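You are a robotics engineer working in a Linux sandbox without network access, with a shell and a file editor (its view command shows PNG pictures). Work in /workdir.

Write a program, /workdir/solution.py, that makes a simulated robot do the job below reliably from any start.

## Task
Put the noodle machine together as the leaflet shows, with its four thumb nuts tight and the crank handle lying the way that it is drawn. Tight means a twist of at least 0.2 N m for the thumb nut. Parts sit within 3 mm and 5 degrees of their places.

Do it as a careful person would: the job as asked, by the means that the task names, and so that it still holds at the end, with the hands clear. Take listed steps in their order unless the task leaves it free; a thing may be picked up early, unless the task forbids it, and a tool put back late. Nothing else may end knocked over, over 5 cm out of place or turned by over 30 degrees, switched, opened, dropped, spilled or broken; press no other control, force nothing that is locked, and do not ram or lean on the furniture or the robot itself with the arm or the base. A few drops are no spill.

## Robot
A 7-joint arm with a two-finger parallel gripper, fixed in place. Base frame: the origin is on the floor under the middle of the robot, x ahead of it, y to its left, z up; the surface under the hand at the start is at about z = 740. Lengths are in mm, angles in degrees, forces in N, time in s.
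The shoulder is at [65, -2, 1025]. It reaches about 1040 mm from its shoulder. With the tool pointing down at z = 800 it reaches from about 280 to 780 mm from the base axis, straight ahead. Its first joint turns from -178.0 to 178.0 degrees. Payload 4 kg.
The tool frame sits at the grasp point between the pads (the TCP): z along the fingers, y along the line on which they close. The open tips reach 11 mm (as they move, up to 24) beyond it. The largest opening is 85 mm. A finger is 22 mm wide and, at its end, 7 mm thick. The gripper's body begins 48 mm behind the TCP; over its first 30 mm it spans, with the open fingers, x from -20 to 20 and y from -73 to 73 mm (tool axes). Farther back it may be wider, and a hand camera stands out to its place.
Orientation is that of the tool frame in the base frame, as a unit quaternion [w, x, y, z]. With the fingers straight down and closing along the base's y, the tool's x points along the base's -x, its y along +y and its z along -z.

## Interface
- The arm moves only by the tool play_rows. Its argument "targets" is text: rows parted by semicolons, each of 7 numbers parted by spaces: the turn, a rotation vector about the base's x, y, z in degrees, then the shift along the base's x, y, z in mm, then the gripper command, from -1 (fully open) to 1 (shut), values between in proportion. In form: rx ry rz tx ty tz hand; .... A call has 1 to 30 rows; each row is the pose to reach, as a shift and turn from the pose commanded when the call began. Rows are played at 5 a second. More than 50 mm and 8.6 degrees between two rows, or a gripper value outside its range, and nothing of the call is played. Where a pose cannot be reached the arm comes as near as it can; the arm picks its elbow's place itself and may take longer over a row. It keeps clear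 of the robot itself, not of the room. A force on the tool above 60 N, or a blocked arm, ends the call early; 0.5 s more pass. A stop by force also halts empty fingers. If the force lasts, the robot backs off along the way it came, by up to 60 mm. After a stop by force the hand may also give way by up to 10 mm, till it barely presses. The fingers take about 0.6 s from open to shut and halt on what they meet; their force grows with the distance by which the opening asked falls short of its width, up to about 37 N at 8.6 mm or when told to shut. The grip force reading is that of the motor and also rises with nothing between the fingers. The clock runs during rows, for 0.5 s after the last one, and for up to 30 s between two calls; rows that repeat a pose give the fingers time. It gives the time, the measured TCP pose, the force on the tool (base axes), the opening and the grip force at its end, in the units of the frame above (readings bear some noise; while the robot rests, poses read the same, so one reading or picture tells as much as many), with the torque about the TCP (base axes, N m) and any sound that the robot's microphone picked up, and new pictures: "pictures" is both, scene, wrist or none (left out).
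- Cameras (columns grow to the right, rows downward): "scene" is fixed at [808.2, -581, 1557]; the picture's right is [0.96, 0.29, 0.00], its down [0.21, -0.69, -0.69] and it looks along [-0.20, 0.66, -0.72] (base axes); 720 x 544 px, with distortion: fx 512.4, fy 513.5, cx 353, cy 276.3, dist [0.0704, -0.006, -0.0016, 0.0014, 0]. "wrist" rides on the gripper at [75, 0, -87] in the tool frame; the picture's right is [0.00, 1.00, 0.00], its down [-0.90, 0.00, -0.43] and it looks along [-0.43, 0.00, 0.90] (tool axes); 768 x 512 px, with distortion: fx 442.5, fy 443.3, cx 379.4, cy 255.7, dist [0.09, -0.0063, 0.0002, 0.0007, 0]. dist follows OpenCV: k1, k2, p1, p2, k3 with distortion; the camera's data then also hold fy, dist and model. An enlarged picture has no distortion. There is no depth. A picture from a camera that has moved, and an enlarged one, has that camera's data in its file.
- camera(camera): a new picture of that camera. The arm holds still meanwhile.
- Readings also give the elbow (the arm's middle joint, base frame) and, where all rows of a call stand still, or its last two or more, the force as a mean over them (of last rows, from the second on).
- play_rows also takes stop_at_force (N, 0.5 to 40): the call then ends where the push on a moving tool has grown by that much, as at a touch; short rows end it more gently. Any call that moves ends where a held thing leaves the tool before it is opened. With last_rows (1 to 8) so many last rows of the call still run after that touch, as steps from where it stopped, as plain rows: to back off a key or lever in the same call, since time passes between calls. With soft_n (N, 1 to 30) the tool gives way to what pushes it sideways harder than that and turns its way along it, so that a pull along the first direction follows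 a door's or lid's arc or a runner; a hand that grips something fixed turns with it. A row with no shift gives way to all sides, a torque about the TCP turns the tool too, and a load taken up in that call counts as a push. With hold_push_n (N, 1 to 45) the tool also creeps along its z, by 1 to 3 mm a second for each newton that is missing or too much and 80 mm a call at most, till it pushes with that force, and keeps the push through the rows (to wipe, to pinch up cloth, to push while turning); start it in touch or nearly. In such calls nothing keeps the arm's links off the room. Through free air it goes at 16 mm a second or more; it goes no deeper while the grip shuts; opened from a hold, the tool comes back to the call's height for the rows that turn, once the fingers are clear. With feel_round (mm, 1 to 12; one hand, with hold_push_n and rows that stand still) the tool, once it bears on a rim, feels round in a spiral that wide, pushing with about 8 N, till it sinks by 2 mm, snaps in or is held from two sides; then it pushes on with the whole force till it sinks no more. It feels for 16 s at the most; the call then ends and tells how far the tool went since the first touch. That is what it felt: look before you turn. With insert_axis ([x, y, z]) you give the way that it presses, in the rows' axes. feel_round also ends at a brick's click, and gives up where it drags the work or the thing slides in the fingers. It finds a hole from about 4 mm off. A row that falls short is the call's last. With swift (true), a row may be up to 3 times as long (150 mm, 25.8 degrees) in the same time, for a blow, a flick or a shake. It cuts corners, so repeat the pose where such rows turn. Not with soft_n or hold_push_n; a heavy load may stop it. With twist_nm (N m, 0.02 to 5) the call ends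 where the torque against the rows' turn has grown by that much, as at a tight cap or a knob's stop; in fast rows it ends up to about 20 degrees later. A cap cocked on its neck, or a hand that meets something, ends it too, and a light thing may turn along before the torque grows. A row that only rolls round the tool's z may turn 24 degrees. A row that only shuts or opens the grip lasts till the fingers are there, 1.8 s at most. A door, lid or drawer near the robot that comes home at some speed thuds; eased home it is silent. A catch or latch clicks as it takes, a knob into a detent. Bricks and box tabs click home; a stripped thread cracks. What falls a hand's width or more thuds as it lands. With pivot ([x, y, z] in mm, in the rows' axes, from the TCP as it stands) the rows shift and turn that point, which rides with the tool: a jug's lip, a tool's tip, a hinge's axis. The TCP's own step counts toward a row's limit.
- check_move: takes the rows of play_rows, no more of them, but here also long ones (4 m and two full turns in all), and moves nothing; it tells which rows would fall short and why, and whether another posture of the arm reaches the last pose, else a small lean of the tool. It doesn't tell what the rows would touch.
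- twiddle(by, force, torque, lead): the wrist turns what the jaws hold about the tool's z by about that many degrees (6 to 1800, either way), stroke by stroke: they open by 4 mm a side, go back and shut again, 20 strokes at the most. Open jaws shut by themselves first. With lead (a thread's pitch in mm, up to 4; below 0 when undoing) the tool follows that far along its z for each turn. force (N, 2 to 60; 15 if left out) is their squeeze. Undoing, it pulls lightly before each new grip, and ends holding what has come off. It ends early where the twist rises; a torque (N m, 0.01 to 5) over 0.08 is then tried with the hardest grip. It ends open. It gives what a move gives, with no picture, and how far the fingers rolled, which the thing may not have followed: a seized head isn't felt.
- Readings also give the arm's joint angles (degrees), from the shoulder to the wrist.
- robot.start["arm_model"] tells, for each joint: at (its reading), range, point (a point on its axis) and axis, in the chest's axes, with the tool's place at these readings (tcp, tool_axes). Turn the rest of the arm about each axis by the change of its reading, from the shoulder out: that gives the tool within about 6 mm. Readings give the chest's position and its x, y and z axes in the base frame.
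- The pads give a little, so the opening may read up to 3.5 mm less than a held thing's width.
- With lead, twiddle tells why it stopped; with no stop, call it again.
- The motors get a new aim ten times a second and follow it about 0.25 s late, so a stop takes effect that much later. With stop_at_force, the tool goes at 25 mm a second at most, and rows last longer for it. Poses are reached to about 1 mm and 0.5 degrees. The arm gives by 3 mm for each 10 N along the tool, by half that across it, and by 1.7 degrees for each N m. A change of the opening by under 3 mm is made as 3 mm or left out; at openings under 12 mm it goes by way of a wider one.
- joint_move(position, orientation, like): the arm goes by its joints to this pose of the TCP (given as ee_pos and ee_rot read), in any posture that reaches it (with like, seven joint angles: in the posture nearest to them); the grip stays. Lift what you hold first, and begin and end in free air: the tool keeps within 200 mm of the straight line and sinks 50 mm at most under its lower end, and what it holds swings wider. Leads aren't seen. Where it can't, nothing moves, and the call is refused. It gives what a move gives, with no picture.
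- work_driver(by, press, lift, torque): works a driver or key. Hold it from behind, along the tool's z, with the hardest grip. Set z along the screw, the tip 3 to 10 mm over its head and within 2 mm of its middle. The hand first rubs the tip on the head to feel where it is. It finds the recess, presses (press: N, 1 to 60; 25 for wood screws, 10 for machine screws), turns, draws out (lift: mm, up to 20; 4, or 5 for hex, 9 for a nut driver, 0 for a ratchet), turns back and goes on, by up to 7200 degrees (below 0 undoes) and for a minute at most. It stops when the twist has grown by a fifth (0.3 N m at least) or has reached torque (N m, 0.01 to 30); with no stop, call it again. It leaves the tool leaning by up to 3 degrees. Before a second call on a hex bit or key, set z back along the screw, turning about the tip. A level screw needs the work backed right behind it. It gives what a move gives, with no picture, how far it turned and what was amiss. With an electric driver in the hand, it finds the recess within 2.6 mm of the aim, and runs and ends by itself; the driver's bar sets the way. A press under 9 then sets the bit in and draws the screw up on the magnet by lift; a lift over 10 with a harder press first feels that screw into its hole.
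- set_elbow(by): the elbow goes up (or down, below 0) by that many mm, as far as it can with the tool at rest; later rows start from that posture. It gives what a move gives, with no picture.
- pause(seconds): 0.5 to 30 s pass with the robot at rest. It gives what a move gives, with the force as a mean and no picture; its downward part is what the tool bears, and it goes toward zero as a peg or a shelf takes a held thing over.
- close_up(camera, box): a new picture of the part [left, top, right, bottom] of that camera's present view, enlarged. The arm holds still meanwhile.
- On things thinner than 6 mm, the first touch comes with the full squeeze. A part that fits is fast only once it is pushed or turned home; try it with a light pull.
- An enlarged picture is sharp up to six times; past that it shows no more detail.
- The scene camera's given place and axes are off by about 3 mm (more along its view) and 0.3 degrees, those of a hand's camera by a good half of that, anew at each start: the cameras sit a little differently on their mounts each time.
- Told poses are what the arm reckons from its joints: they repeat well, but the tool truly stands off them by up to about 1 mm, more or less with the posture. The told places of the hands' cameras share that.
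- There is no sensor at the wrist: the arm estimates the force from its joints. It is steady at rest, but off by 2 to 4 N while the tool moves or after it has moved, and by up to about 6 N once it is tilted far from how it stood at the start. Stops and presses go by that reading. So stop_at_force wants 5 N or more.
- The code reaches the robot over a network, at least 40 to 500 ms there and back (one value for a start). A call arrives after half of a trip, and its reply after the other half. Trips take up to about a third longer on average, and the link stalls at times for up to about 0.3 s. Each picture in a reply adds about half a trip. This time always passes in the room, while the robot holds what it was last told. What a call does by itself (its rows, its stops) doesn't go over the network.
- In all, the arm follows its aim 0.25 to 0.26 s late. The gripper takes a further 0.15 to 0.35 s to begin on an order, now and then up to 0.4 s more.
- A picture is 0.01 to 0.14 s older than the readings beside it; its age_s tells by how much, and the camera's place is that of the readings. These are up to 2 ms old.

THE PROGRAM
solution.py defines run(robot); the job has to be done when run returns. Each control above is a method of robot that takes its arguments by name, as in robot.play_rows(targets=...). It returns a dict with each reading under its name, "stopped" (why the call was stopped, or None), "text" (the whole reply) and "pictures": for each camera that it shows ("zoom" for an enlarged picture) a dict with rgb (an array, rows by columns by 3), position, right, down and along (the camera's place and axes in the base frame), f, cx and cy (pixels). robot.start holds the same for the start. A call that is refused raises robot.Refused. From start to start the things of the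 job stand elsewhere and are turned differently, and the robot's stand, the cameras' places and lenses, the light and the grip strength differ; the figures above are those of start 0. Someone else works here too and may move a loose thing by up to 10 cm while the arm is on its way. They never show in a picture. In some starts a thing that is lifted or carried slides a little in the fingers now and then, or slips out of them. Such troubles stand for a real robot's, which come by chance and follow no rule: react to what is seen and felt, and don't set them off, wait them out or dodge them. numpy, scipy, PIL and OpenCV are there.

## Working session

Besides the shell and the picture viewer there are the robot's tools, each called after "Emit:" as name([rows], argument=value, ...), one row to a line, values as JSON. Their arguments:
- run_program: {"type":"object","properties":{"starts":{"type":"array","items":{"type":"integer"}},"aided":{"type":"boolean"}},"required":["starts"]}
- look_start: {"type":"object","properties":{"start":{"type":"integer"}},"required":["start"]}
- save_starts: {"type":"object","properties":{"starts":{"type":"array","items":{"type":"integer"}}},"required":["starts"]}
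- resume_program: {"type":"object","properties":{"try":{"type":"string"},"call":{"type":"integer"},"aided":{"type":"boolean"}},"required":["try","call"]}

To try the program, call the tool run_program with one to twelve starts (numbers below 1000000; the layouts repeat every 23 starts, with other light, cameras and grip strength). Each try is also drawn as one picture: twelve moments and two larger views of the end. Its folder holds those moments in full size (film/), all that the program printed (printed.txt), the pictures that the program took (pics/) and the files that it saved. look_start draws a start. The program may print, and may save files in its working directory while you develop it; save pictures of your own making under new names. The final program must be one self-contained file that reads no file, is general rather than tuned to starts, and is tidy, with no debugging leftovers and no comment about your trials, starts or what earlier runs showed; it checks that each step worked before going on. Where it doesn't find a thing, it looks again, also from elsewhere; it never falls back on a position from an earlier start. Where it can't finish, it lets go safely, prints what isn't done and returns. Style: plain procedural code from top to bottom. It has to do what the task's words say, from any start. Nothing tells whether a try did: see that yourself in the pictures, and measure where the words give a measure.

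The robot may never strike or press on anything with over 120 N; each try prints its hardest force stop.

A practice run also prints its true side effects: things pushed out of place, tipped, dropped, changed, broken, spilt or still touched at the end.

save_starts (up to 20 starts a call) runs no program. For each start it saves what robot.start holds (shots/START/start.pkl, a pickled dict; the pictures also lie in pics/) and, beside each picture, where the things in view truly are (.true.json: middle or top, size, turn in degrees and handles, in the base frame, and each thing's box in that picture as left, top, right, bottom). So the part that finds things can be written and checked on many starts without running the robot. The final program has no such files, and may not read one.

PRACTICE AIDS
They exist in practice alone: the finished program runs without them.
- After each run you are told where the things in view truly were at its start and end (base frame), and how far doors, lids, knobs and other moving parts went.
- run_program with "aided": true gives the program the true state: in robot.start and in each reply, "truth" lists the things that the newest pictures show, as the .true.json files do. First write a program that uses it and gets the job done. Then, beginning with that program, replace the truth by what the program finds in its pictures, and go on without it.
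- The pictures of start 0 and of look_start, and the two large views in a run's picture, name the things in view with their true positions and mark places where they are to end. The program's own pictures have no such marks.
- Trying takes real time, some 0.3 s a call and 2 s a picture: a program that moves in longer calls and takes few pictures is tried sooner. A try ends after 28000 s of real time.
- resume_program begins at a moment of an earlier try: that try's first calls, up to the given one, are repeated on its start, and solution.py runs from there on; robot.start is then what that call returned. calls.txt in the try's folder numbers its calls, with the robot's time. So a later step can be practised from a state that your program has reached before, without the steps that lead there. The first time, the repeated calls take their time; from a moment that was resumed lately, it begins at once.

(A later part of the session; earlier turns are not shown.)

```bash
cd /workdir; cat src/e_plan.py
```

```text
# ---------------------------------------------------------------- choosing grasps and ways

THINGS = []
UPRIGHT = np.eye(4)
DROPS = (0, 3, 6, 10, 15)
MOST_DROP = {'crank handle': 0, 'thumb nut': 0, 'finger guard': 3, 'feed chute': 3}
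ENTRY = {'catcher': 13, 'ribbed roller': 35, 'smooth roller': 24, 'clamp bar': 27, 'thumb nut': 17, 'finger guard': 17, 'feed chute': 17}
HALF_TURNS = [pose(), pose(yaw=180)]
ROLLS = [pose(roll=a) for a in (0, 15, -15, 30, -30, 38, -38, 45, -45)]
SYMMETRIES = {'catcher': [pose()], 'crank handle': [pose()], 'smooth roller': ROLLS[:5],
              'ribbed roller': [r @ h for r in ROLLS for h in HALF_TURNS],
              'thumb nut': [pose(yaw=a) for a in range(0, 360, 30)]}

# Where to take each part: x, y, the direction in which the jaws close, the width, heights for the finger tips, a cost.
HOLDS = {
    'catcher': [(0, -40.6, 90, 4.8, (17, 21), 0), (0, -40.6, 0, 39.4, (16, 20), 1.5)]
    + [(x, y, 0, 2.5, (4,), 4) for x in (-65.65, 65.65) for y in (-20, 0, 20)]
    + [(x, 41.65, 90, 2.5, (4,), 3) for x in (-35, 0, 35)] + [(x, -41.65, 90, 2.5, (4,), 4) for x in (-45, 45)],
    'ribbed roller': [(0, 0, 90, 24.4, (-8, -5), 0)] + [(x, 0, 90, 24.4, (-8, -5), 4) for x in (-25, 25)],
    'smooth roller': [(4, 0, 90, 37.7, (-12, -8), 0)] + [(x, 0, 90, 37.7, (-12, -8), 4) for x in (-12, 20)],
    'bearing block': [(0, 0, 0, 21.6, (16, 22, 27, 30), 0), (0, 0, 90, 34, (16,), 1)],
    'clamp bar': [(0, 0, 0, 19.8, (1.5, 3.5), 0), (0, 0, 90, 71.8, (1.5, 3), 0.3)],
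    'thumb nut': [(0, 0, a, 25.3, (4,), 0) for a in range(0, 180, 30)],
    'finger guard': [(0, 0, a, 17.6, (6,), 0.2 * (a != 90)) for a in range(0, 180, 15)],
    'feed chute': [(x, y, 0, 4, (5,), abs(y) / 15) for x in (-54, 54) for y in (-15, 0, 15)]
    + [(x, 0, 90, 64, (1.5,), 1) for x in (-54, 54)],
    'crank handle': [(11.7, y, 0, 7.9, (2,), abs(y + 36) / 10) for y in (-36, -28, -42)] + [(42, -65.5, 90, 18, (2,), 2.9)],
    'frame': [(114.6, 0, 90, 39.6, (50, 58), 0)],
}
# How to take a toppled part from any side: the direction in which the jaws close, the width, its half sizes across that.
TIPPING_HOLDS = {'thumb nut': [(90, 25.3, 12.55, 7.45)], 'clamp bar': [(90, 71.8, 9.9, 4.95)],
                 'bearing block': [(0, 21.6, 17, 19.5), (90, 34, 10.8, 19.5)]}


def add_thing(name, T=None, on=None):
    """List a thing. Until it has a pose it is lost; what sits in the cradle or the frame goes where that goes.

    A part that has fallen may lie in any way. If it lies askew on other things, it keeps the views that show it so.
    """
    THINGS.append({'name': name, 'shape': SHAPES[name], 'T': T, 'on': on, 'lost': T is None, 'fallen': False, 'askew': []})
    return THINGS[-1]


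def move_thing(thing, T):
    for other in THINGS:
        if other['on'] is thing:
            other.update(T=T @ inverse(thing['T']) @ other['T'], lost=False)
    thing.update(T=T, lost=False)


def lose(thing):
    thing['on'] = None
    for other in THINGS:
        other['lost'] |= other is thing or other['on'] is thing


def named(name):
    return [thing for thing in THINGS if thing['name'] == name]


def obstacles(*left_out):
    left_out += (STATE['held'],)
    return [(t['shape'], t['T']) for t in THINGS if not t['lost'] and not any(t is other for other in left_out)]


def middle_of(name, T):
    return apply(T, SHAPES[name]['middle'])


def inside_work_area(places):
    """How far the places lie inside the outline round the job's things, where the table is known to be free."""
    return -(places[..., :2] @ STATE['work area'][:, :2].T + STATE['work area'][:, 2]).max(-1)


def tidied(name, T):
    """Among the like poses of a symmetric part, the one for which its grasps are listed."""
    if 'roller' in name:
        return T @ pose(roll=np.degrees(np.arctan2(-T[2, 1], T[2, 2])))
    if name == 'thumb nut' and abs(T[2, 2]) < 0.985:
        return T @ pose(yaw=np.degrees(np.arctan2(-T[2, 1], -T[2, 0])))
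    if name == 'clamp bar' and T[2, 2] < -0.3:
        return T @ pose(z=SHAPES[name]['high'][2], pitch=180)
    return T


def grasps_of(thing):
    """The tool's poses in the part's axes, leaning about the line on which the jaws close."""
    name, grasps = thing['name'], []
    for x, y, closing, width, floors, cost in HOLDS[name]:
        for flip, lean, (rank, floor) in itertools.product((0, 180), (0, 8, 16, 24, 32, 40, 47), enumerate(floors)):
            sine = np.sin(np.radians(lean))
            G = pose(x, y, floor, closing - 90 + flip) @ pose(8 * sine, 0, 11 * sine, pitch=-lean) @ DOWN @ pose(z=-tip_length(width))
            grasps.append({'G': G, 'width': width, 'cost': cost + 0.4 * rank + (lean / 30) ** 2,
                           'direct': cost < 3 and not (name == 'thumb nut' and lean) or 'roller' in name})
    for closing, width, *half in TIPPING_HOLDS.get(name, []) if thing['T'][2, 2] < 0.97 else []:
        for flip, side, lean in itertools.product((0, 180), (0, 90, 180, 270), (0, 20, 37, 45, 53, 70)):
            back = turn([0, side + lean, 0])[::2, 2].round(6)
            x, z = np.sign(back) * np.maximum(1.5 + 11 * abs(back[::-1]) - half, -8 * abs(back))
            G = pose(0, 0, half[1], closing - 90 + flip) @ pose(x, 0, z, pitch=side + lean) @ DOWN @ pose(z=-tip_length(width))
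            grasps.append({'G': G, 'width': width, 'cost': 1 + 0.5 * (lean in (20, 70)), 'direct': False})
    return grasps


def clears_table(T, width):
    points = hand_shape(width)['skin']
    return (apply(T, points)[:, 2] > TABLE + np.where(points[:, 2] < -45, 6, 0.7)).all()


def room(T, width, things, way=(0, 0, 1)):
    """The hand's least distance from the things as it comes along the way to this pose."""
    points, least = apply(T, hand_shape(width)['skin']), 5.0
    for distance in (0, 8, 20, 40, 70):
        least = clearance(points + distance * np.array(way), things, least)
        if least < 0.7:
            return 0.0
    return least


def crowding(gap):
    return (max(0.0, 4 - gap) / 1.6) ** 2 if gap > 0 else np.inf


def look_pose(T):
    return T @ pose(z=-70)


def rate_pick(thing, grasp):
    """The cost of taking the thing with this grasp, and how far to open for it."""
    T, width, others = thing['T'] @ grasp['G'], grasp['width'], obstacles(thing)
    if not clears_table(T, width) or strain(look_pose(T)) == np.inf:
        return np.inf, None
    best = 0.0, None
    for margin in (10, 7, 5, 3.5):
        opening = float(np.clip(width + 2 * margin, 14, 85))
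        if min(margin, 5) > best[0]:
            best = max(best, (min(margin, room(T, opening, others + [(thing['shape'], thing['T'])])), opening), key=lambda b: b[0])
    if best[0] and clearance(apply(look_pose(T), hand_shape(85)['skin']), others) < 8:
        return np.inf, None
    return crowding(best[0]), best[1]


def release_width(width):
    return float(np.clip(width + 5, 14, 85))


def way_out(T):
    """The steepest way up that runs along the pads."""
    way = np.array([0, 0, 1.0]) - T[2, 1] * T[:3, 1]
    return way / np.linalg.norm(way)


def rate_place(thing, T, width, staging):
    """The cost of letting go with the tool at T, and how far above it the hand has to stay."""
    best, most = (np.inf, None), 0 if staging else MOST_DROP.get(thing['name'], DROPS[-1])
    for drop in DROPS:
        if drop <= most and drop / 3 < best[0] and clears_table(shifted(T, [0, 0, drop]), width):
            ways = [(0, 0, 1)] + [way_out(T) * 0.3] * bool(abs(T[2, 1]) > 0.1)
            cost = drop / 3 + crowding(min(room(shifted(T, [0, 0, drop]), release_width(width), obstacles(thing), way) for way in ways))
            best = min(best, (cost, drop), key=lambda b: b[0])
    return best


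def arrival_strain(T, entry):
    first = strain(T)
    return first if first == np.inf else max(first, strain(shifted(T, entry)))


def plan_move(thing, goals, staging, limit):
    """The cheapest grasp with which the thing can be taken and brought to one of the goals (pose, cost, entry)."""
    upside_down_nut = thing['name'] == 'thumb nut' and thing['T'][2, 2] < -0.985
    options = []
    for grasp in grasps_of(thing):
        if (staging or grasp['direct']) and clears_table(thing['T'] @ grasp['G'], grasp['width']):
            arrivals = None
            for S in SYMMETRIES['thumb nut'][:6] if upside_down_nut else [UPRIGHT]:
                turned = dict(grasp, G=S @ grasp['G'])
                cost = grasp['cost'] + strain(thing['T'] @ turned['G'])
                if cost < limit:
                    arrivals = arrivals or [(extra + arrival_strain(goal @ grasp['G'], entry), goal) for goal, extra, entry in goals]
                    options += [(cost + more, turned, goal @ S.T) for more, goal in arrivals if cost + more < limit]
    best = None
    for cost, grasp, goal in sorted(options, key=lambda option: option[0]):
        if cost >= limit:
            break
        if 'opening' not in grasp:
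            grasp['crowding'], grasp['opening'] = rate_pick(thing, grasp)
        if cost + grasp['crowding'] < limit:
            more, drop = rate_place(thing, goal @ grasp['G'], grasp['width'], staging)
            if cost + grasp['crowding'] + more < limit:
                limit = cost + grasp['crowding'] + more
                best = dict(grasp, goal=goal, drop=drop, total=limit, staging=staging)
    return best


def entry_of(name, place):
    """From where, in the frame's axes, a part goes straight to its place: there it still hangs free of the machine."""
    return np.array([31.0, 0, 0] if name == 'crank handle' else [0, 0, ENTRY.get(name, 116 - place[2])], float)


def goals_for(name, place):
    """The poses in which a part sits rightly at its place. A nut may be set on slightly askew where the arm is short."""
    F = named('frame')[0]['T']
    T, entry = F @ pose(*place), F[:3, :3] @ entry_of(name, place)
    goals = [(T @ S, (abs(S[2, 1]) * 1.5) ** 2, entry) for S in SYMMETRIES.get(name, HALF_TURNS)]
    if name == 'thumb nut':
        outward = pose(*T[:3, 3], to_polar(T, 0)[0])
        goals += [(outward @ pose(pitch=-lean) @ inverse(outward) @ G, 2 * lean, entry) for G, _, _ in goals for lean in (1.5, 3)]
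    return goals


def free_spots(thing, rest):
    """For each heading, the poses (with a cost) in which the part would lie free among the job's things."""
    free = np.ones((600, 600), np.uint8)
    for shape, T in obstacles(thing):
        cv2.fillConvexPoly(free, cv2.convexHull(np.rint(apply(T, np.vstack(shape['solids']))[:, :2] / 4 + 300).astype(np.int32)), 0)
    gaps = 4 * cv2.distanceTransform(free, cv2.DIST_L2, 3)
    grid = 4.0 * np.dstack(np.meshgrid(*[np.arange(-300, 300)] * 2))
    inside = inside_work_area(grid)
    rows, columns = 4 * np.array(np.nonzero(((inside > 0) & (abs(np.linalg.norm(grid - STATE['shoulder'][:2], axis=2) - 600) < 270))[::4, ::4]))
    places = np.c_[grid[rows, columns], np.full(len(rows), TABLE)]
    distant = np.linalg.norm(places - thing['T'][:3, 3], axis=1) / 400 + (np.maximum(50 - inside[rows, columns], 0) / 30) ** 2
    distant += sum(4 * (np.linalg.norm(places - place, axis=1) < 60) for missing, place in STATE['misses'] if missing == 'room')
    spots = []
    for yaw in range(0, 360, 20):
        T = pose(yaw=yaw) @ rest
        T[:2, 3] -= middle_of(thing['name'], T)[:2]
        cells = np.unique(np.rint(apply(T, skin_of(thing['shape']))[:, :2] / 4).astype(int), axis=0)
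        gap = gaps[rows[:, None] + cells[:, 1], columns[:, None] + cells[:, 0]].min(1)
        support = (inside[rows[:, None] + cells[:, 1], columns[:, None] + cells[:, 0]] > 0).mean(1)
        costs = (np.maximum(50 - gap, 0) / 22) ** 2 + 12 * (1 - support) + distant
        spots.append([(shifted(T, places[i]), costs[i]) for i in np.argsort(costs)[:400:2] if gap[i] >= 8 and support[i] > 0.75])
    return spots


def spots_toward(thing, rest, goals, staging, limit):
    """Free spots, listed as goals, from which the part could go on to one of the given goals."""
    usable, others = [], obstacles(thing)
    for grasp in grasps_of(thing) if goals else []:
        lying = shifted(rest, [0, 0, TABLE]) @ grasp['G']
        if (staging or grasp['direct']) and lying[2, 2] < -0.5 and clears_table(lying, grasp['width']):
            options = [(grasp['cost'] + extra + arrival_strain(goal @ grasp['G'], entry), goal) for goal, extra, entry in goals]
            options = [option for option in sorted(options, key=lambda option: option[0])[:3] if option[0] < limit]
            usable += [(cost + rate_place(thing, goal @ grasp['G'], grasp['width'], staging)[0], grasp['G'], grasp['width'])
                       for cost, goal in options[:3 if staging else 1]]
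    usable = sorted((u for u in usable if u[0] < limit), key=lambda u: u[0])[:8]
    spots = []
    for same_heading in free_spots(thing, rest) if usable else []:
        rated = [min(((extra + cost + strain(T @ G), T, G, width) for cost, G, width in usable), key=lambda r: r[0]) for T, extra in same_heading]
        rated = [r for r in sorted(rated, key=lambda r: r[0])[:45:3] if r[0] < limit]
        roomy = ((T, cost, [0, 0, 20]) for cost, T, G, width in rated if room(T @ G, width + 10, others) > 3)
        spots += itertools.islice(roomy, 4)
    return spots


def plan_staging(thing, goals, limit):
    """A move to a free spot from which the part can go on to the goals; a toppled part is tipped up by quarter turns."""
    rests, staging = RESTS[thing['name']], False
    sides = [rest @ S for rest in rests if abs(rest[2, 2]) < 0.5 for S in HALF_TURNS]
    for lying in [rests[:1]] + [sides, [rest for rest in rests if rest[2, 2] < -0.5]] * bool(thing['T'][2, 2] < 0.97):
        spots = [spot for rest in lying for spot in spots_toward(thing, rest, goals, staging, limit)]
        for _ in range(6):
            plan = plan_move(thing, spots, True, limit + 10)
            if plan is None:
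                break
            was, thing['T'] = thing['T'], tidied(thing['name'], plan['goal'])
            onward = plan_move(thing, goals, staging, limit)
            thing['T'] = was
            if onward:
                return plan
            spots = [spot for spot in spots if not np.allclose(spot[0][:, 3], plan['goal'][:, 3])]
        goals, staging, limit = spots, True, limit + 10
    return None


def plan_clearing(things):
    """A move that takes a loose part away from beside one of the things."""
    for thing, other in itertools.product(things, THINGS):
        if other is not thing and other['name'] in PARTS and other['on'] is None and not other['lost']:
            if clearance(apply(thing['T'], skin_of(thing['shape'])), [(other['shape'], other['T'])]) < 25:
                spots = [(T, cost, [0, 0, 20]) for rest in RESTS[other['name']] for S in HALF_TURNS
                         for same_heading in free_spots(other, rest @ S) for T, cost in same_heading[:30:10]]
                plan = plan_move(other, spots, True, 26.0)
                if plan:
                    return other, plan
    return None, None


def choose_move(things, goals):
    """Which of the things to take, and how: straight to a goal where that goes well, else by way of a free spot."""
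    ready = [thing for thing in things if not thing['askew'] or 'roller' in thing['name']]
    plan, thing = min([(plan_move(thing, goals, False, 16.0), thing) for thing in ready] + [(None, None)],
                      key=lambda p: p[0]['total'] if p[0] else np.inf)
    if plan is None or plan['total'] > 9:
        for other in things:
            staged = plan_staging(other, goals, plan['total'] - 4 if plan else 16.0)
            if staged:
                return other, staged
    return (thing, plan) if plan else plan_clearing(things)


def crank_room(F):
    """How far the crank would stay from the leaflet on its way in, if the frame stood at F."""
    name, place = STEPS[-1]
    points = [apply(F @ pose(*(place + share * entry_of(name, place))), skin_of(SHAPES[name])) for share in (0, 1)]
    return clearance(np.vstack(points), [(thing['shape'], thing['T']) for thing in named('leaflet')])


def drag_goals(frame):
    """Where a short pull at its gearbox can bring the frame so that the crank gets room. The frame turns as it slides."""
    others = obstacles(frame, *[thing for thing in THINGS if thing['on'] is frame])
    centre, goals = pose(*frame['shape']['middle'][:2]), []
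    for length, direction in itertools.product((10, 16, 22, 28, 35, 42), np.radians(np.arange(0, 360, 15))):
        x, y = length * np.cos(direction), length * np.sin(direction)
        F = frame['T'] @ centre @ pose(x, y, 0, 0.68 * y) @ inverse(centre)
        if abs(y) < 30 and crank_room(F) > 14:
            gap = clearance(apply(F, skin_of(frame['shape'])), others)
            goals += [(F, length / 20 + crowding(gap / 3) + crowding(crank_room(F) / 6), [0, 0, 0])] * bool(gap > 4)
    return goals


def carried_points():
    points, held = hand_shape(STATE['width'])['skin'][::5], STATE['held']
    points = points[points[:, 2] > -280]
    return points if held is None else np.vstack([points, apply(STATE['in hand'], skin_of(held['shape'])[::2])])


def cheapest_walk(costs, heights, start, end):
    """The cheapest walk through a grid of (stage of turning, row, column), in which the turning only goes on."""
    index, links = np.arange(costs.size).reshape(costs.shape), []
    for step in itertools.product((0, 1), (-1, 0, 1), (-1, 0, 1)):
        here, there = (tuple(slice(max(0, -sign * s), n - max(0, sign * s)) for s, n in zip(step, costs.shape)) for sign in (1, -1))
        length = np.linalg.norm(np.multiply(step, (10, 15, 15))) + abs(heights[here] - heights[there])
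        links.append([(length * (costs[here] + costs[there])).ravel(), index[here].ravel(), index[there].ravel()])
    prices, origins, ends = (np.concatenate(column) for column in zip(*links))
    before = dijkstra(csr_matrix((prices, (origins, ends)), (costs.size,) * 2), indices=index[start], return_predecessors=True)[1]
    walk = [index[end]]
    while walk[-1] != index[start]:
        walk.append(before[walk[-1]])
    return np.unravel_index(walk[::-1], costs.shape)


def low_route(goal):
    """Poses that bring the load over the goal close above the table, round other things rather than over them.

    A roller is drawn straight up out of its place and goes across at one height.
    """
    start, (a, b), points = STATE['tool'], polar_ends(goal), carried_points()
    load = apply(STATE['in hand'], skin_of(STATE['held']['shape']))
    grid = np.dstack(np.meshgrid(*[5.0 * np.arange(-150, 151)] * 2)) + (start[:2, 3] + goal[:2, 3]) / 2
    ground = np.maximum(relief(obstacles(), grid, TABLE), np.where(inside_work_area(grid) < -45, TABLE + 60, 0))
    ground = cv2.dilate(ground.astype(np.float32), cv2.getStructuringElement(cv2.MORPH_ELLIPSE, (7, 7)))
    places, heights, costs = grid[60:-60:3, 60:-60:3], [], []
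    shares = np.linspace(0, 1, 2 + int(max(abs(b[0] + b[5] - a[0] - a[5]), np.linalg.norm(b[3:5] - a[3:5])) / 9))
    for polar in a + shares[:, None] * (b - a):
        R = from_polar(polar)[:3, :3]
        heights.append(resting_height(ground, points @ R.T, 5.0, 60, 3) + 12)
        wrist = np.dstack([places, heights[-1]]) - WRIST_TO_TCP * R[:, 2] - STATE['shoulder']
        twist = polar[0] + polar[5] - np.degrees(np.arctan2(wrist[..., 1], wrist[..., 0]))
        awkward = np.maximum(abs(np.linalg.norm(wrist, axis=2) - 520) - 195, 0) + np.maximum(abs(twist) - 155, 0)
        fall = heights[-1] + (load @ R[2]).min() - TABLE
        astray = np.maximum(25 - inside_work_area(places + R[:2] @ load.mean(0)), 0)
        costs.append(1 + 3 * awkward + (astray / 15) ** 2 + (fall / 30) ** 2 * ('roller' not in STATE['held']['name']))
    first, last = (np.rint((T[1::-1, 3] - places[0, 0, ::-1]) / 15).clip(0, len(places) - 1).astype(int) for T in (start, goal))
    walk = cheapest_walk(np.array(costs), np.array(heights), (0, *first), (len(shares) - 1, *last))
    track = np.c_[places[walk[1:]], shares[walk[0]]]
    track[0, :2], track[-1, :2] = start[:2, 3], goal[:2, 3]
    track[1:-1] = (track[:-2] + track[1:-1] + track[2:]) / 3
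    z = np.array(heights)[walk]
    z[0], z[-1] = max(z[0], start[2, 3]), max(z[-1], goal[2, 3])
    apart = np.maximum(abs(np.arange(len(z))[:, None] - np.arange(len(z))) - 1, 0)
    z = (z - 25 * apart * ('roller' not in STATE['held']['name'])).max(1)
    for rise in (0, 15, 40, 80):
        path = [within_reach(pose(x, y, height + rise) @ pose(*-T[:3, 3]) @ T)
                for (x, y, share), height in zip(track, z) for T in [from_polar(a + share * (b - a))]]
        if all(clearance(apply(T, points), obstacles(), 5) >= 5 and apply(T, points)[:, 2].min() > TABLE + 5 for T in path):
            break
    note('  low route: %d steps, rise %d, heights' % (len(z), rise), np.round(z[::3] - TABLE).astype(int).tolist())
    return path
```

```bash
cd /workdir; cat src/f_survey.py
```

```text
# ---------------------------------------------------------------- moving about and looking

COUNTS = {'frame': 1, 'cradle': 1, 'catcher': 1, 'finger guard': 1, 'feed chute': 1, 'crank handle': 1, 'clamp bar': 2,
          'bearing block': 4, 'thumb nut': 4}
# Where to look from: degrees beside the frame, radius and lean of the hand.
OVERVIEW = [(36, 445, 16), (0, 460, 16), (-34, 500, 19), (-30, 700, 32), (0, 680, 28), (28, 680, 32)]
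OUTSKIRTS = [(52, 620, 22), (18, 395, 3), (-18, 410, 5), (-55, 520, 22), (-48, 700, 32), (-15, 740, 38)]
REVIEW = (0, 80, -80)
OVERHEAD = 1070.0
IN_NOTCHES = [5, 0.02, 0.02, 0.01, 0.01, 0.01]


def check_load():
    """Make sure that the fingers still have what they took."""
    thing = STATE['held']
    if thing is not None and STATE['width'] < STATE['hold'] - min(4.0, 0.6 * STATE['hold']):
        note('  SLIPPED', STATE['width'], STATE['hold'], np.round(STATE['tool'][:3, 3]), 't=%.1f' % STATE['reply']['time'], 'thud' in STATE['reply']['text'])
        thing.update(T=STATE['tool'] @ STATE['in hand'], lost=True)
        STATE['held'] = None
        raise Trouble('the %s slipped out of the fingers' % thing['name'])


def drive(path, pace):
    """Follow a path through free air, and keep the elbow up."""
    reply = follow(path, pace)
    note('  drive', reply['stopped'], np.round(pose_error(path[-1]), 1), np.round(reply['joint angles'])) if reply['stopped'] or pose_error(path[-1])[0] > 3 else None
    check_load()
    q = joints_for(path[-1])
    if q is not None and reply['elbow'][2] < STATE['shoulder'][2] + UPPER_ARM * np.cos(np.radians(q[1])) - 25 and not reply['stopped']:
        take_reading(STATE['robot'].set_elbow(by=300))
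        check_load()
    if reply['stopped'] or pose_error(path[-1])[0] > 8:
        raise Trouble('the arm was stopped on its way')


def unwind():
    """If the shoulder has swung over into its other posture, bring it back, high above the table."""
    azimuth = to_polar(STATE['tool'], 0)[0]
    if abs(STATE['reply']['joint angles'][0] - azimuth) > 75:
        T = from_polar([azimuth, 480, OVERHEAD + 30, 0, 0, 0])
        follow(route(T, T[2, 3], 0), 25.0)
        x, y, z, w = Rotation.from_matrix(T[:3, :3]).as_quat().tolist()
        take_reading(STATE['robot'].joint_move(position=T[:3, 3].tolist(), orientation=[w, x, y, z], like=joints_for(T).tolist()))
        note('  UNWOUND', np.round(STATE['reply']['joint angles']), np.round(pose_error(T), 1), STATE['reply']['stopped'])


def travel(goal):
    """Take the empty hand to a pose by the lowest way that keeps it well clear of everything."""
    unwind()
    points, things = carried_points(), obstacles()
    low = max(STATE['tool'][2, 3], goal[2, 3])
    for rise, inward in ((0, 0), (25, 0), (50, 0), (80, 0), (110, 0), (80, 70), (150, 0), (150, 80), (220, 60), (300, 100)):
        height = min(low + rise, max(low, 1150))
        path = route(goal, height, inward)
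        swept = [apply(T, points) for T in path if T[2, 3] > height - 0.1]
        if all(p[:, 2].min() > TABLE + 50 and clearance(p, things, 20) >= 20 for p in swept):
            break
    drive(path, 44.0)


def carry(goal):
    """Bring the load gently to a place straight above the goal."""
    drive(low_route(goal), 16.0)


def look():
    reply = STATE['robot'].camera(camera='wrist')
    note_truth(reply)
    view = make_view(reply['pictures']['wrist'])
    view.update(T=view['told'] @ STATE['camera error'], hand=[(hand_shape(STATE['width']), STATE['tool'])])
    if STATE['held'] is not None:
        view['hand'].append((STATE['held']['shape'], STATE['tool'] @ STATE['in hand']))
    return view


def look_from(T):
    travel(T)
    return look()


def aimed_at(point, distance, twist=0.0):
    """A tool pose whose camera has the point in the middle of its picture, leaning as far as the arm's length asks."""
    azimuth, radius = to_polar(pose(*point), 0)[:2]
    for lean in (0, 10, 20, 30, 40):
        T = from_polar([azimuth, radius, point[2], 0, -lean, twist]) @ pose(*-apply(WRIST_CAMERA, [0, -0.12 * distance, distance]))
        if np.linalg.norm(wrist_from_shoulder(T)) < FULL_STRETCH + 20:
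            break
    return within_reach(T)


def look_over(stations):
    return [look_from(within_reach(from_polar([STATE['azimuth'] + side, radius, OVERHEAD, 0, -lean, 0])))
            for side, radius, lean in stations]


def level(T):
    """Axes at T that are turned only about the upright."""
    return pose(*T[:3, 3], heading(T, 0 if abs(T[2, 0]) < 0.7 else 1))


def refit(name, T, views, others, reach=5.0):
    """Fit a part that rests on the table. The collar of a nut that lies upside down hardly shows, which is allowed for."""
    turning = 0 if name == 'thumb nut' and T[2, 2] ** 2 > 0.5 else min(8.0, 75 * reach / SHAPES[name]['radius'])
    T, score = fit(SHAPES[name], T, views, ON_TABLE, [reach, reach, 0, 0, 0, turning], level(T), others)
    return T, score * (1.3 if name == 'thumb nut' and T[2, 2] < -0.9 else 1.0)


def enlarged(view, points):
    """An enlarged picture of that part of the present view in which the points lie."""
    pixels, size = project(view, points), np.array(view['rgb'].shape[1::-1])
    half = np.maximum(np.ptp(pixels, axis=0) / 2 + 20, size / 8)
    corners = np.clip((pixels.min(0) + pixels.max(0)) / 2 + [-half, half], 0, size)
    if np.ptp(corners, axis=0).min() < 50:
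        return view
    close = make_view(STATE['robot'].close_up(camera='wrist', box=corners.astype(int).ravel().tolist())['pictures']['zoom'])
    return dict(close, T=view['T'] @ inverse(view['told']) @ close['told'], hand=view['hand'])


def look_closely(name, T):
    """Fit a doubtful find anew from the two sides on which least hides it. A mere likeness shows from one side only."""
    points, things = apply(T, skin_of(SHAPES[name])), obstacles()
    stations = [aimed_at(middle_of(name, T), 380, twist) for twist in (0, 100, -100)]
    stations.sort(key=lambda U: sum(blocked(*other, points, (U @ WRIST_CAMERA)[:3, 3]).sum() for other in things))
    views = [enlarged(look_from(U), points) for U in stations[:2]]
    T = refit(name, T, views, things, 7.0)[0]
    note('  closely', name, np.round(middle_of(name, T)), np.round(T[2, 2], 1), np.round([refit(name, T, [view], things, 2.0)[1] for view in views], 2))
    return T, np.sqrt(np.prod([refit(name, T, [view], things, 2.0)[1] for view in views]))


def sinks_in(name, T, things):
    """Whether a part at T would lie partly inside one of the things."""
    points = np.vstack([skin_of(SHAPES[name])] + [solid.mean(0) for solid in SHAPES[name]['solids']])
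    return clearance(apply(T, points), things, 1.0) < -4


def overlaps(name, T, things):
    """Whether a part at T would lie in or under one of the things."""
    points = apply(T, SHAPES[name]['points'][::4])
    return any(blocked(shape, place, points, T[:3, 3] + [0, 0, 5000]).mean() > 0.15 for shape, place in things)


def matches(name, search, count, rest=UPRIGHT, left_out=None):
    """Fitted poses of the part that lie clear of the known things, the best first."""
    things, found = obstacles(left_out), []
    for T in candidates(name, rest, search, count):
        if not overlaps(name, T, things):
            found.append(refit(name, T, search['views'], search['blockers']))
    return sorted((match for match in found if not sinks_in(name, match[0], things)), key=lambda match: -match[1])


def green_spot(scene):
    red, green, blue = np.moveaxis(scene['rgb'], 2, 0)
    mask = ((green > 1.35 * red) & (green > 1.08 * blue) & (green > 25) & (blue > 0.9 * red)).astype(np.uint8)
    count, _, stats, middles = cv2.connectedComponentsWithStats(cv2.morphologyEx(mask, cv2.MORPH_CLOSE, np.ones((5, 5))))
    if count > 1 and stats[1:, cv2.CC_STAT_AREA].max() > 1000:
        return on_plane(scene, middles[1 + np.argmax(stats[1:, cv2.CC_STAT_AREA])], TABLE + 35)[0]
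    return None


def find_leaflet(scene, middle, views):
    """The leaflet is paler and warmer than the table round the frame."""
    around = np.vstack([ring(radius, *middle[:2], TABLE) for radius in (170, 190, 210)])
    tint = np.log((scene['rgb'] + 3) / (np.median(read(scene['rgb'], project(scene, around)[None])[0], axis=0) + 3))
    warmth = tint[..., 0] - tint[..., 2]
    paper = ((tint[..., 1] > -0.35) & (warmth > 0.035) & (warmth < 0.4) & (tint[..., 0] - tint[..., 1] < 0.17)).astype(np.uint8)
    for operation, size in ((cv2.MORPH_OPEN, 3), (cv2.MORPH_CLOSE, 21), (cv2.MORPH_OPEN, 31), (cv2.MORPH_DILATE, 11)):
        paper = cv2.morphologyEx(paper, operation, np.ones((size, size)))
    found = []
    for mask in (paper, np.ones_like(paper)):
        search = search_area([dict(scene, directions=edge_directions(scene) * mask[..., None])], middle, 560)
        for T in candidates('leaflet', UPRIGHT, search, 6):
            T, score = fit(SHAPES['leaflet'], T, [scene], [40, 8, 3, 0.3, 0.3, 3], [50, 6, 0, 0, 0, 2])
            T, more = fit(SHAPES['leaflet'], pose(*T[:2, 3], TABLE, heading(T)), views, ON_TABLE, [16, 12, 0, 0, 0, 2])
            found.append((T, score + more))
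    T, score = max(found, key=lambda match: match[1])
    note('leaflet', np.round(T[:3, 3]), round(heading(T)), np.round([f[1] for f in found], 2))
    return T if score > 0.5 else None


def calibrate(frame, views, reach):
    """Find how the wrist camera sits on its mount from the frame as it shows from several sides."""
    seen = []
    for view in views:
        T, score = fit(frame['shape'], frame['T'], [view], [5, 5, 5, 1, 1, 1], [reach, reach, 0, 0, 0, 1])
        count = len(visible_edges(frame['shape'], T, view))
        if score > 0.3 and count > 500:
            seen.append((view['told'], inverse(view['T']) @ T, np.sqrt(count / 1500)))

    def misfit(x):
        T = frame['T'] @ nudge(x[6:])
        errors = [weight * step_of(inverse(T) @ told @ nudge(x[:6]) @ relative) / [0.5, 0.5, 0.5, 0.15, 0.15, 0.1]
                  for told, relative, weight in seen]
        return np.concatenate(errors + [x[:6] / [1.5, 1.5, 1.5, 0.18, 0.18, 0.18], [(T[2, 3] - TABLE) / 0.4], T[2, :2] / 0.0002])

    x = least_squares(misfit, np.zeros(12), loss='soft_l1').x
    note('calibration', len(seen), np.round(x, 2), round(float(np.std(misfit(x))), 2))
    STATE['camera error'], frame['T'] = nudge(x[:6]), frame['T'] @ nudge(x[6:])
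    for view in views:
        view['T'] = view['told'] @ STATE['camera error']


def right_way_round(name, T, views):
    """A smooth roller looks much the same from both ends, but its gear is dark."""
    shades = []
    for S in HALF_TURNS if name == 'smooth roller' else []:
        points = apply(T @ S, along_x(ring(16, 0, 0, 92)))
        showing = [view for view in views if in_picture(view, project(view, points)).all()
                   and not any(blocked(*other, points, view['T'][:3, 3]).any() for other in view['hand'])]
        shades.append(np.mean([np.median(read(view['rgb'], project(view, points)[None]).max(-1)) for view in showing] or [65]))
    note('  shades', np.round(shades)) if shades else None
    return tidied(name, T @ HALF_TURNS[int(np.argmin(shades or [0]))])


def fit_roller(name, T, views, others):
    """A roller in its notches may lie either way round and a little to one side."""
    return fit(SHAPES[name], right_way_round(name, T, views), views, IN_NOTCHES, [7, 0, 0, 0, 0, 0], others=others)


def fit_freely(name, T, views, others):
    """Fit a part that may lie at any slant."""
    shape = SHAPES[name]
    angle = min(8.0, 400 / shape['radius'])
    T = fit(shape, T, views, [4, 4, 4, 2 * angle, 2 * angle, angle], [4, 4, 5, 0, 0, 0], pose(*middle_of(name, T)), others)[0]
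    T, score = fit(shape, T, views, [4, 4, 4, angle, angle, angle], None, pose(*middle_of(name, T)), others)
    return shifted(T, [0, 0, max(0, TABLE - apply(T, skin_of(shape))[:, 2].min())]), score


def refit_thing(thing, views, reach):
    """A thing's pose fitted anew, with the freedom that its way of lying leaves it, and how well the views show it there."""
    name, T, others = thing['name'], thing['T'], obstacles(thing)
    if thing['askew']:
        T = fit_freely(name, T, thing['askew'] + views, others)[0]
        return T, fit(thing['shape'], T, thing['askew'][len(REVIEW):] + views, [0.5] * 6, others=others)[1]
    if thing['on'] is not None:
        return fit(thing['shape'], T, views, IN_NOTCHES, [2.5, 0, 0, 0, 0, 0], others=others)
    return refit(name, T, views, others, reach)


def least_score(name):
    """The share of its edges that a thing has to show; rollers mirror their surroundings and show few."""
    return 0.13 if 'roller' in name else 0.22 if name == 'frame' else 0.25


def trust(wanted, point):
    """A place counts for less if it lies far from the job, and each time that what was wanted there has been missing."""
    misses = sum(missing == wanted and np.linalg.norm(point - place) < 15 for missing, place in STATE['misses'])
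    reachable = np.linalg.norm(point - STATE['shoulder']) < FULL_STRETCH + WRIST_TO_TCP + 50
    return reachable * 0.7 ** (misses + np.clip(-inside_work_area(point) / 60 - 0.7, 0, 1.5))


def big_things():
    return [(t['shape'], t['T']) for t in THINGS if not t['lost'] and t['shape']['radius'] > 120]


def lost_things(*names):
    return [thing for thing in THINGS if thing['lost'] and thing['on'] is None and (not names or thing['name'] in names)]


def find_lost(views, middle, reach, *names):
    """Search the table round the middle for the things whose places are not known."""
    search = search_area(views, middle, reach, big_things())
    for name in dict.fromkeys(thing['name'] for thing in lost_things(*names)):
        lost = lost_things(name)
        fallen = any(thing['fallen'] for thing in lost)
        rests = RESTS[name] if fallen else RESTS[name][:1]
        found = [(T, score * trust(name, middle_of(name, T))) for rest in rests for T, score in matches(name, search, 2 * len(lost) + 3, rest)]
        note('  find', name, [(*np.round(T[:2, 3]).astype(int).tolist(), round(heading(T)), round(float(s), 2)) for T, s in sorted(found, key=lambda match: -match[1])[:6]])
        for T, score in sorted(found, key=lambda match: -match[1])[:len(lost) + 4]:
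            if lost and score > 0.19 and not overlaps(name, T, obstacles()):
                if name in PARTS and (fallen or name == 'thumb nut' or score < 0.38):
                    T, score = look_closely(name, T)
                if score > least_score(name):
                    lost[-1]['askew'] = []
                    move_thing(lost.pop(), right_way_round(name, T, views))
                else:
                    STATE['misses'].append((name, middle_of(name, T)))


def find_fallen(thing, views, point):
    """The likeliest place of a part that is gone from near the point: on the table, in a notch, or askew on other things."""
    name, things, frame, cradle = thing['name'], obstacles(), named('frame')[0], named('cradle')[0]
    search = search_area(views, point, 300, big_things())
    found = [(1.15 * score, T, None, []) for rest in RESTS[name] for T, score in matches(name, search, 5, rest)]
    for kind, y, z in CRADLE_NOTCHES:
        if kind == name and not overlaps(name, cradle['T'] @ pose(0, y, z), obstacles(cradle)):
            T, score = fit_roller(name, cradle['T'] @ pose(0, y, z), views, things)
            found.append((1.5 * score, T, cradle, []))
    if max([match[0] * trust(name, middle_of(name, match[1])) for match in found], default=0) < 0.46:
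        seats = [frame['T'] @ pose(*place) @ S for kind, place in STEPS if kind == name and not filled(place) for S in HALF_TURNS]
        for number, T in enumerate(seats + heap_candidates(name, views, things, point, 150, 16)):
            T, score = fit_freely(name, T, views, things)
            found.append((score * (number < len(seats) or not sinks_in(name, T, things)), T, None, views))
    note('  fallen', name, [(round(float(m[0]), 2), *np.round(middle_of(name, m[1])).astype(int).tolist(), round(float(m[1][2, 2]), 1), 'notch' if m[2] else 'askew' if m[3] else 'table') for m in sorted(found, key=lambda m: -m[0])[:5]])
    return max([(match[0] * trust(name, middle_of(name, match[1])), *match[1:]) for match in found], key=lambda match: match[0])


def filled(place):
    return any(thing['on'] is named('frame')[0] and thing.get('place') == place for thing in THINGS)


def search_table(views):
    """Search the whole table for what is lost, from more and more places."""
    for stations in (OVERVIEW, OUTSKIRTS)[len(views) > 0:]:
        if lost_things():
            views = views + look_over(stations)
            find_lost(views, STATE['middle'], 640)


def follow_up(things, views, point):
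    """Follow those of the things that have shifted near the point, and mark those that are gone."""
    for thing in things:
        near = not thing['lost'] and np.linalg.norm(thing['T'][:2, 3] - point[:2]) < 150 + thing['shape']['radius']
        if near and in_sight(thing, thing['T'], views):
            T, score = refit_thing(thing, views, 5.0)
            note('  review', thing['name'], np.round(step_of(inverse(thing['T']) @ T), 1), round(score, 2))
            move_thing(thing, T) if score > least_score(thing['name']) else lose(thing)


def seek_fallen(things, views, point):
    """List the lost parts where the views plainly show them. Returns guesses for all of them."""
    guesses = []
    for thing in things:
        score, T, on, askew = find_fallen(thing, views, point)
        guess = {'T': right_way_round(thing['name'], T, views), 'on': on, 'askew': askew, 'lost': False}
        thing.update(guess if score > least_score(thing['name']) + 0.16 else {}, fallen=True)
        guesses += [(thing, guess)] * bool(score > 0.15)
    return guesses


def review(point):
    """Look round a point anew. What is known to be gone is sought first, since it may hide other things."""
    views = [look_from(aimed_at([*point[:2], TABLE + 20], 380, twist)) for twist in REVIEW]
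    follow_up(named('frame') + named('cradle'), views, point)
    find_lost(views, point, 300, 'frame', 'cradle')
    if lost_things('frame', 'cradle'):
        search_table([])
    loose = [thing for thing in THINGS if thing['name'] in PARTS and not thing['lost'] and thing['on'] is not named('frame')[0]]
    guesses = seek_fallen(lost_things(*PARTS), views, point)
    follow_up(loose, views, point)
    if any(thing['lost'] for thing in loose):
        guesses = seek_fallen(lost_things(*PARTS), views, point)
    search_table([])
    for thing, guess in guesses:
        if thing['lost']:
            thing.update(guess)


def in_sight(thing, place, views):
    """Whether most of the thing, if it stood at this place, would show in one of the views."""
    points, others = apply(place, thing['shape']['points'][::5]), obstacles(thing)
    for view in views:
        shown = in_picture(view, project(view, points))
        for shape, T in view['hand'] + others:
            shown &= ~blocked(shape, T, points, view['T'][:3, 3])
        if shown.mean() > 0.55:
            return True
    return False


def find_surely(thing, views, reach):
    """Find a thing without which the job can't begin."""
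    find_lost(views, STATE['middle'], reach, thing['name'])
    if thing['lost']:
        views += look_over(OUTSKIRTS)
        find_lost(views, STATE['middle'], 640, thing['name'])
    if thing['lost']:
        raise Trouble('the %s is nowhere to be seen' % thing['name'])


def outline_work_area():
    corners = np.vstack([apply(T, np.vstack(shape['solids'])) for shape, T in obstacles()])
    STATE['work area'] = ConvexHull(corners[corners[:, 2] < TABLE + 5, :2]).equations


def survey(scene):
    """Look the table over and list the frame, the leaflet and the parts."""
    THINGS.clear()
    STATE.update({'camera error': np.eye(4), 'misses': [], 'work area': np.zeros((1, 3))})
    for name, count in COUNTS.items():
        for _ in range(count):
            add_thing(name)
    frame, cradle, middle = named('frame')[0], named('cradle')[0], green_spot(scene)
    STATE['middle'] = np.array([550.0, 200.0, TABLE]) if middle is None else middle
    STATE['trouble spot'] = STATE['middle']
    STATE['azimuth'] = to_polar(pose(*STATE['middle']), 0)[0]
    views = look_over(OVERVIEW)
    find_surely(frame, views, 300)
    STATE['middle'] = apply(frame['T'], frame['shape']['middle'])
    leaflet = find_leaflet(scene, STATE['middle'], views)
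    if leaflet is not None:
        add_thing('leaflet', leaflet)
    views += [look_from(aimed_at(apply(frame['T'], [10, -10, 50]), 370, twist)) for twist in (100, 0, -100)]
    for reach in (9, 4):
        calibrate(frame, views, reach)
    find_surely(cradle, views, 640)
    for name, y, z in CRADLE_NOTCHES:
        add_thing(name, fit_roller(name, cradle['T'] @ pose(0, y, z), views, obstacles())[0], cradle)
    find_lost(views, STATE['middle'], 640, *(PARTS - {'thumb nut'}))
    outline_work_area()
    find_lost(views, STATE['middle'], 640, 'thumb nut')
    search_table(views)
    outline_work_area()
```

```bash
cd /workdir; for d in runs/023_* runs/025_*; do echo "== $d  grip: $(grep -A12 'STEP thumb nut' $d/log.txt | grep closed | awk '{print $3}' | tr '\n' ' ')"; grep twiddle $d/log.txt | sed -e 's/.*\]//' | cut -c1-150 | head -12; done 2>/dev/null | head -220
```

```text
== runs/023_start55  grip: 20.5 20.9 20.9 20.7 
 810.0 38.1 None
 720.0 38.1 None
 641.0 38.4 the twist at the wrist rose to the torque asked for
 920.0 38.1 None
 720.0 38.1 None
 720.0 37.8 None
 720.0 38.7 None
 180.0 38.7 it turns too hard, or the strokes slip, at about 0.31 N m
 930.0 38.4 None
 900.0 38.1 None
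 320.0 38.7 it turns too hard, or the strokes slip, at about 0.32 N m
 800.0 38.7 None
== runs/023_start60  grip: 
== runs/023_start61  grip: 35.1 34.7 34.8 34.7 34.9 
 900.0 38.4 None
 900.0 38.4 None
 373.0 38.0 the twist at the wrist rose to the torque asked for
 890.0 38.0 None
 720.0 38.0 None
 553.0 38.0 the twist at the wrist rose to the torque asked for
 830.0 38.0 None
 900.0 38.0 None
 440.0 38.0 the twist at the wrist rose to the torque asked for
 900.0 38.4 None
 900.0 38.0 None
 373.0 38.8 the twist at the wrist rose to the torque asked for
== runs/023_start62  grip: 29.6 29.7 29.5 29.7 
 810.0 38.4 None
 900.0 38.0 None
 478.0 38.0 the twist at the wrist rose to the torque asked for
 790.0 38.0 None
 900.0 37.5 None
 476.0 38.0 the twist at the wrist rose to the torque asked for
 800.0 38.4 None
 720.0 38.0 None
 711.0 38.9 None
 2.0 38.0 the twist at the wrist rose to the torque asked for
 820.0 38.0 None
 890.0 38.0 None
== runs/023_start67  grip: 28.7 29.0 28.9 28.8 29.2 28.9 
 1010.0 37.9 None
 900.0 37.7 None
 476.0 37.9 None
 2.0 37.9 the twist at the wrist rose to the torque asked for
 860.0 37.9 None
 900.0 37.9 None
 454.0 37.9 None
 553.0 37.9 the twist at the wrist rose to the torque asked for
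 970.0 37.9 None
 900.0 37.9 None
 720.0 38.4 None
 22.0 38.4 the twist at the wrist rose to the torque asked for
== runs/023_start68  grip: 34.8 34.8 35.1 34.5 34.6 
 820.0 38.0 None
 890.0 37.6 None
 450.0 38.0 the twist at the wrist rose to the torque asked for
 800.0 38.4 None
 900.0 38.0 None
 476.0 38.0 the twist at the wrist rose to the torque asked for
 790.0 38.0 None
 900.0 37.6 None
 451.0 38.0 the twist at the wrist rose to the torque asked for
 780.0 38.0 None
 900.0 37.6 None
 476.0 38.0 the twist at the wrist rose to the torque asked for
== runs/025_start46  grip: 43.6 43.1 43.6 43.3 
 810.0 38.5 None
 900.0 38.2 None
 450.0 38.2 the twist at the wrist rose to the torque asked for
 800.0 38.2 None
 720.0 37.4 None
 656.0 38.2 the twist at the wrist rose to the torque asked for
 810.0 38.2 None
 900.0 37.4 None
 450.0 37.4 the twist at the wrist rose to the torque asked for
 920.0 38.2 None
 900.0 37.4 None
 322.0 37.4 the twist at the wrist rose to the torque asked for
== runs/025_start47  grip: 30.6 31.1 30.8 30.5 
 820.0 38.4 None
 890.0 38.0 None
 450.0 38.0 the twist at the wrist rose to the torque asked for
 890.0 38.0 None
 900.0 38.0 None
 373.0 38.0 the twist at the wrist rose to the torque asked for
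 790.0 38.0 None
 900.0 37.6 None
 476.0 38.0 the twist at the wrist rose to the torque asked for
 900.0 38.0 None
 900.0 38.0 None
 373.0 38.0 the twist at the wrist rose to the torque asked for
== runs/025_start48  grip: 39.2 39.3 38.9 39.0 39.6 
 910.0 38.4 None
 720.0 38.4 None
 553.0 37.9 the twist at the wrist rose to the torque asked for
 900.0 37.9 None
 900.0 37.7 None
 373.0 37.9 the twist at the wrist rose to the torque asked for
 920.0 37.9 None
 720.0 37.7 None
 502.0 37.9 the twist at the wrist rose to the torque asked for
 790.0 37.9 None
 900.0 37.7 None
 476.0 37.9 the twist at the wrist rose to the torque asked for
== runs/025_start49  grip: 21.1 20.8 20.8 20.4 21.0 
 900.0 38.0 None
 900.0 38.0 None
 603.0 38.0 None
 660.0 38.0 None
 540.0 38.4 None
 720.0 38.4 None
 548.0 38.8 it turns too hard, or the strokes slip, at about 0.28 N m
 800.0 38.4 None
 900.0 38.0 None
 720.0 38.4 None
 238.0 37.6 the twist at the wrist rose to the torque asked for
 830.0 38.0 None
== runs/025_start50  grip: 27.1 26.4 26.3 27.2 20.5 
 910.0 37.9 None
 720.0 37.7 None
 557.0 37.9 None
 378.0 38.4 the twist at the wrist rose to the torque asked for
 900.0 37.9 None
 900.0 37.9 None
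 424.0 37.9 the twist at the wrist rose to the torque asked for
 920.0 37.9 None
 900.0 37.7 None
 420.0 37.7 None
 0.0 0.0 the grip shut on nothing
 -760.0 39.1 None
== runs/025_start51  grip: 34.0 34.0 33.7 34.0 33.7 
 840.0 38.2 None
 900.0 37.4 None
 480.0 38.2 None
 348.0 38.2 None
 349.0 38.2 None
 283.0 38.2 the twist at the wrist rose to the torque asked for
 830.0 38.2 None
 890.0 37.4 None
 480.0 38.2 None
 2.0 38.2 the twist at the wrist rose to the torque asked for
 810.0 38.2 None
 900.0 37.4 None
== runs/025_start52  grip: 29.5 30.3 30.2 30.0 30.0 29.9 30.0 29.5 29.4 
 830.0 38.4 None
 900.0 38.4 None
 667.0 38.0 None
 29.0 38.0 the twist at the wrist rose to the torque asked for
 910.0 38.4 None
 900.0 38.0 None
 597.0 38.0 None
 348.0 38.0 None
 180.0 37.6 the twist at the wrist rose to the torque asked for
 810.0 38.0 None
 900.0 36.9 None
 506.0 38.0 None
== runs/025_start63  grip: 37.5 37.7 38.1 37.5 37.6 
 910.0 38.1 None
 720.0 37.7 None
 541.0 38.1 the twist at the wrist rose to the torque asked for
 900.0 38.5 None
 720.0 38.1 None
 553.0 38.1 the twist at the wrist rose to the torque asked for
 920.0 38.1 None
 720.0 38.1 None
 502.0 38.1 the twist at the wrist rose to the torque asked for
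 910.0 38.5 None
 720.0 37.7 None
 552.0 38.1 the twist at the wrist rose to the torque asked for
== runs/025_start64  grip: 36.3 35.7 36.1 35.7 
 930.0 38.1 None
 900.0 38.1 None
 322.0 38.1 the twist at the wrist rose to the torque asked for
 800.0 38.1 None
 720.0 37.6 None
 630.0 38.1 the twist at the wrist rose to the torque asked for
 810.0 38.1 None
 900.0 36.7 None
 505.0 38.1 None
 2.0 38.1 the twist at the wrist rose to the torque asked for
 800.0 38.1 None
 900.0 37.6 None
== runs/025_start65  grip: 30.2 29.3 29.7 30.0 
 820.0 38.0 None
 900.0 37.6 None
 444.0 37.6 the twist at the wrist rose to the torque asked for
 810.0 38.0 None
 900.0 37.6 None
 436.0 38.0 the twist at the wrist rose to the torque asked for
 810.0 38.0 None
 900.0 37.6 None
 752.0 37.6 None
 561.0 37.6 None
 587.0 38.8 None
 635.0 38.0 None
== runs/025_start66  grip: 33.6 34.1 33.9 34.0 33.6 33.9 
 920.0 38.1 None
 900.0 37.5 None
 479.0 38.1 None
 229.0 38.1 the twist at the wrist rose to the torque asked for
 910.0 38.4 None
 900.0 38.1 None
 373.0 38.1 the twist at the wrist rose to the torque asked for
 820.0 38.1 None
 900.0 37.5 None
 440.0 38.1 the twist at the wrist rose to the torque asked for
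 800.0 38.1 None
 900.0 37.5 None
== runs/025_start83  grip: 26.8 26.8 27.1 26.7 27.0 26.6 27.1 27.4 26.5 27.0 26.5 26.6 26.6 26.7 26.7 26.9 27.0 27.0 26.5 27.4 
 910.0 38.0 None
 890.0 38.0 None
 731.0 38.0 None
 350.0 38.4 None
 0.0 0.0 the grip shut on nothing
 0.0 0.0 the jaws are shut, and hold nothing
```

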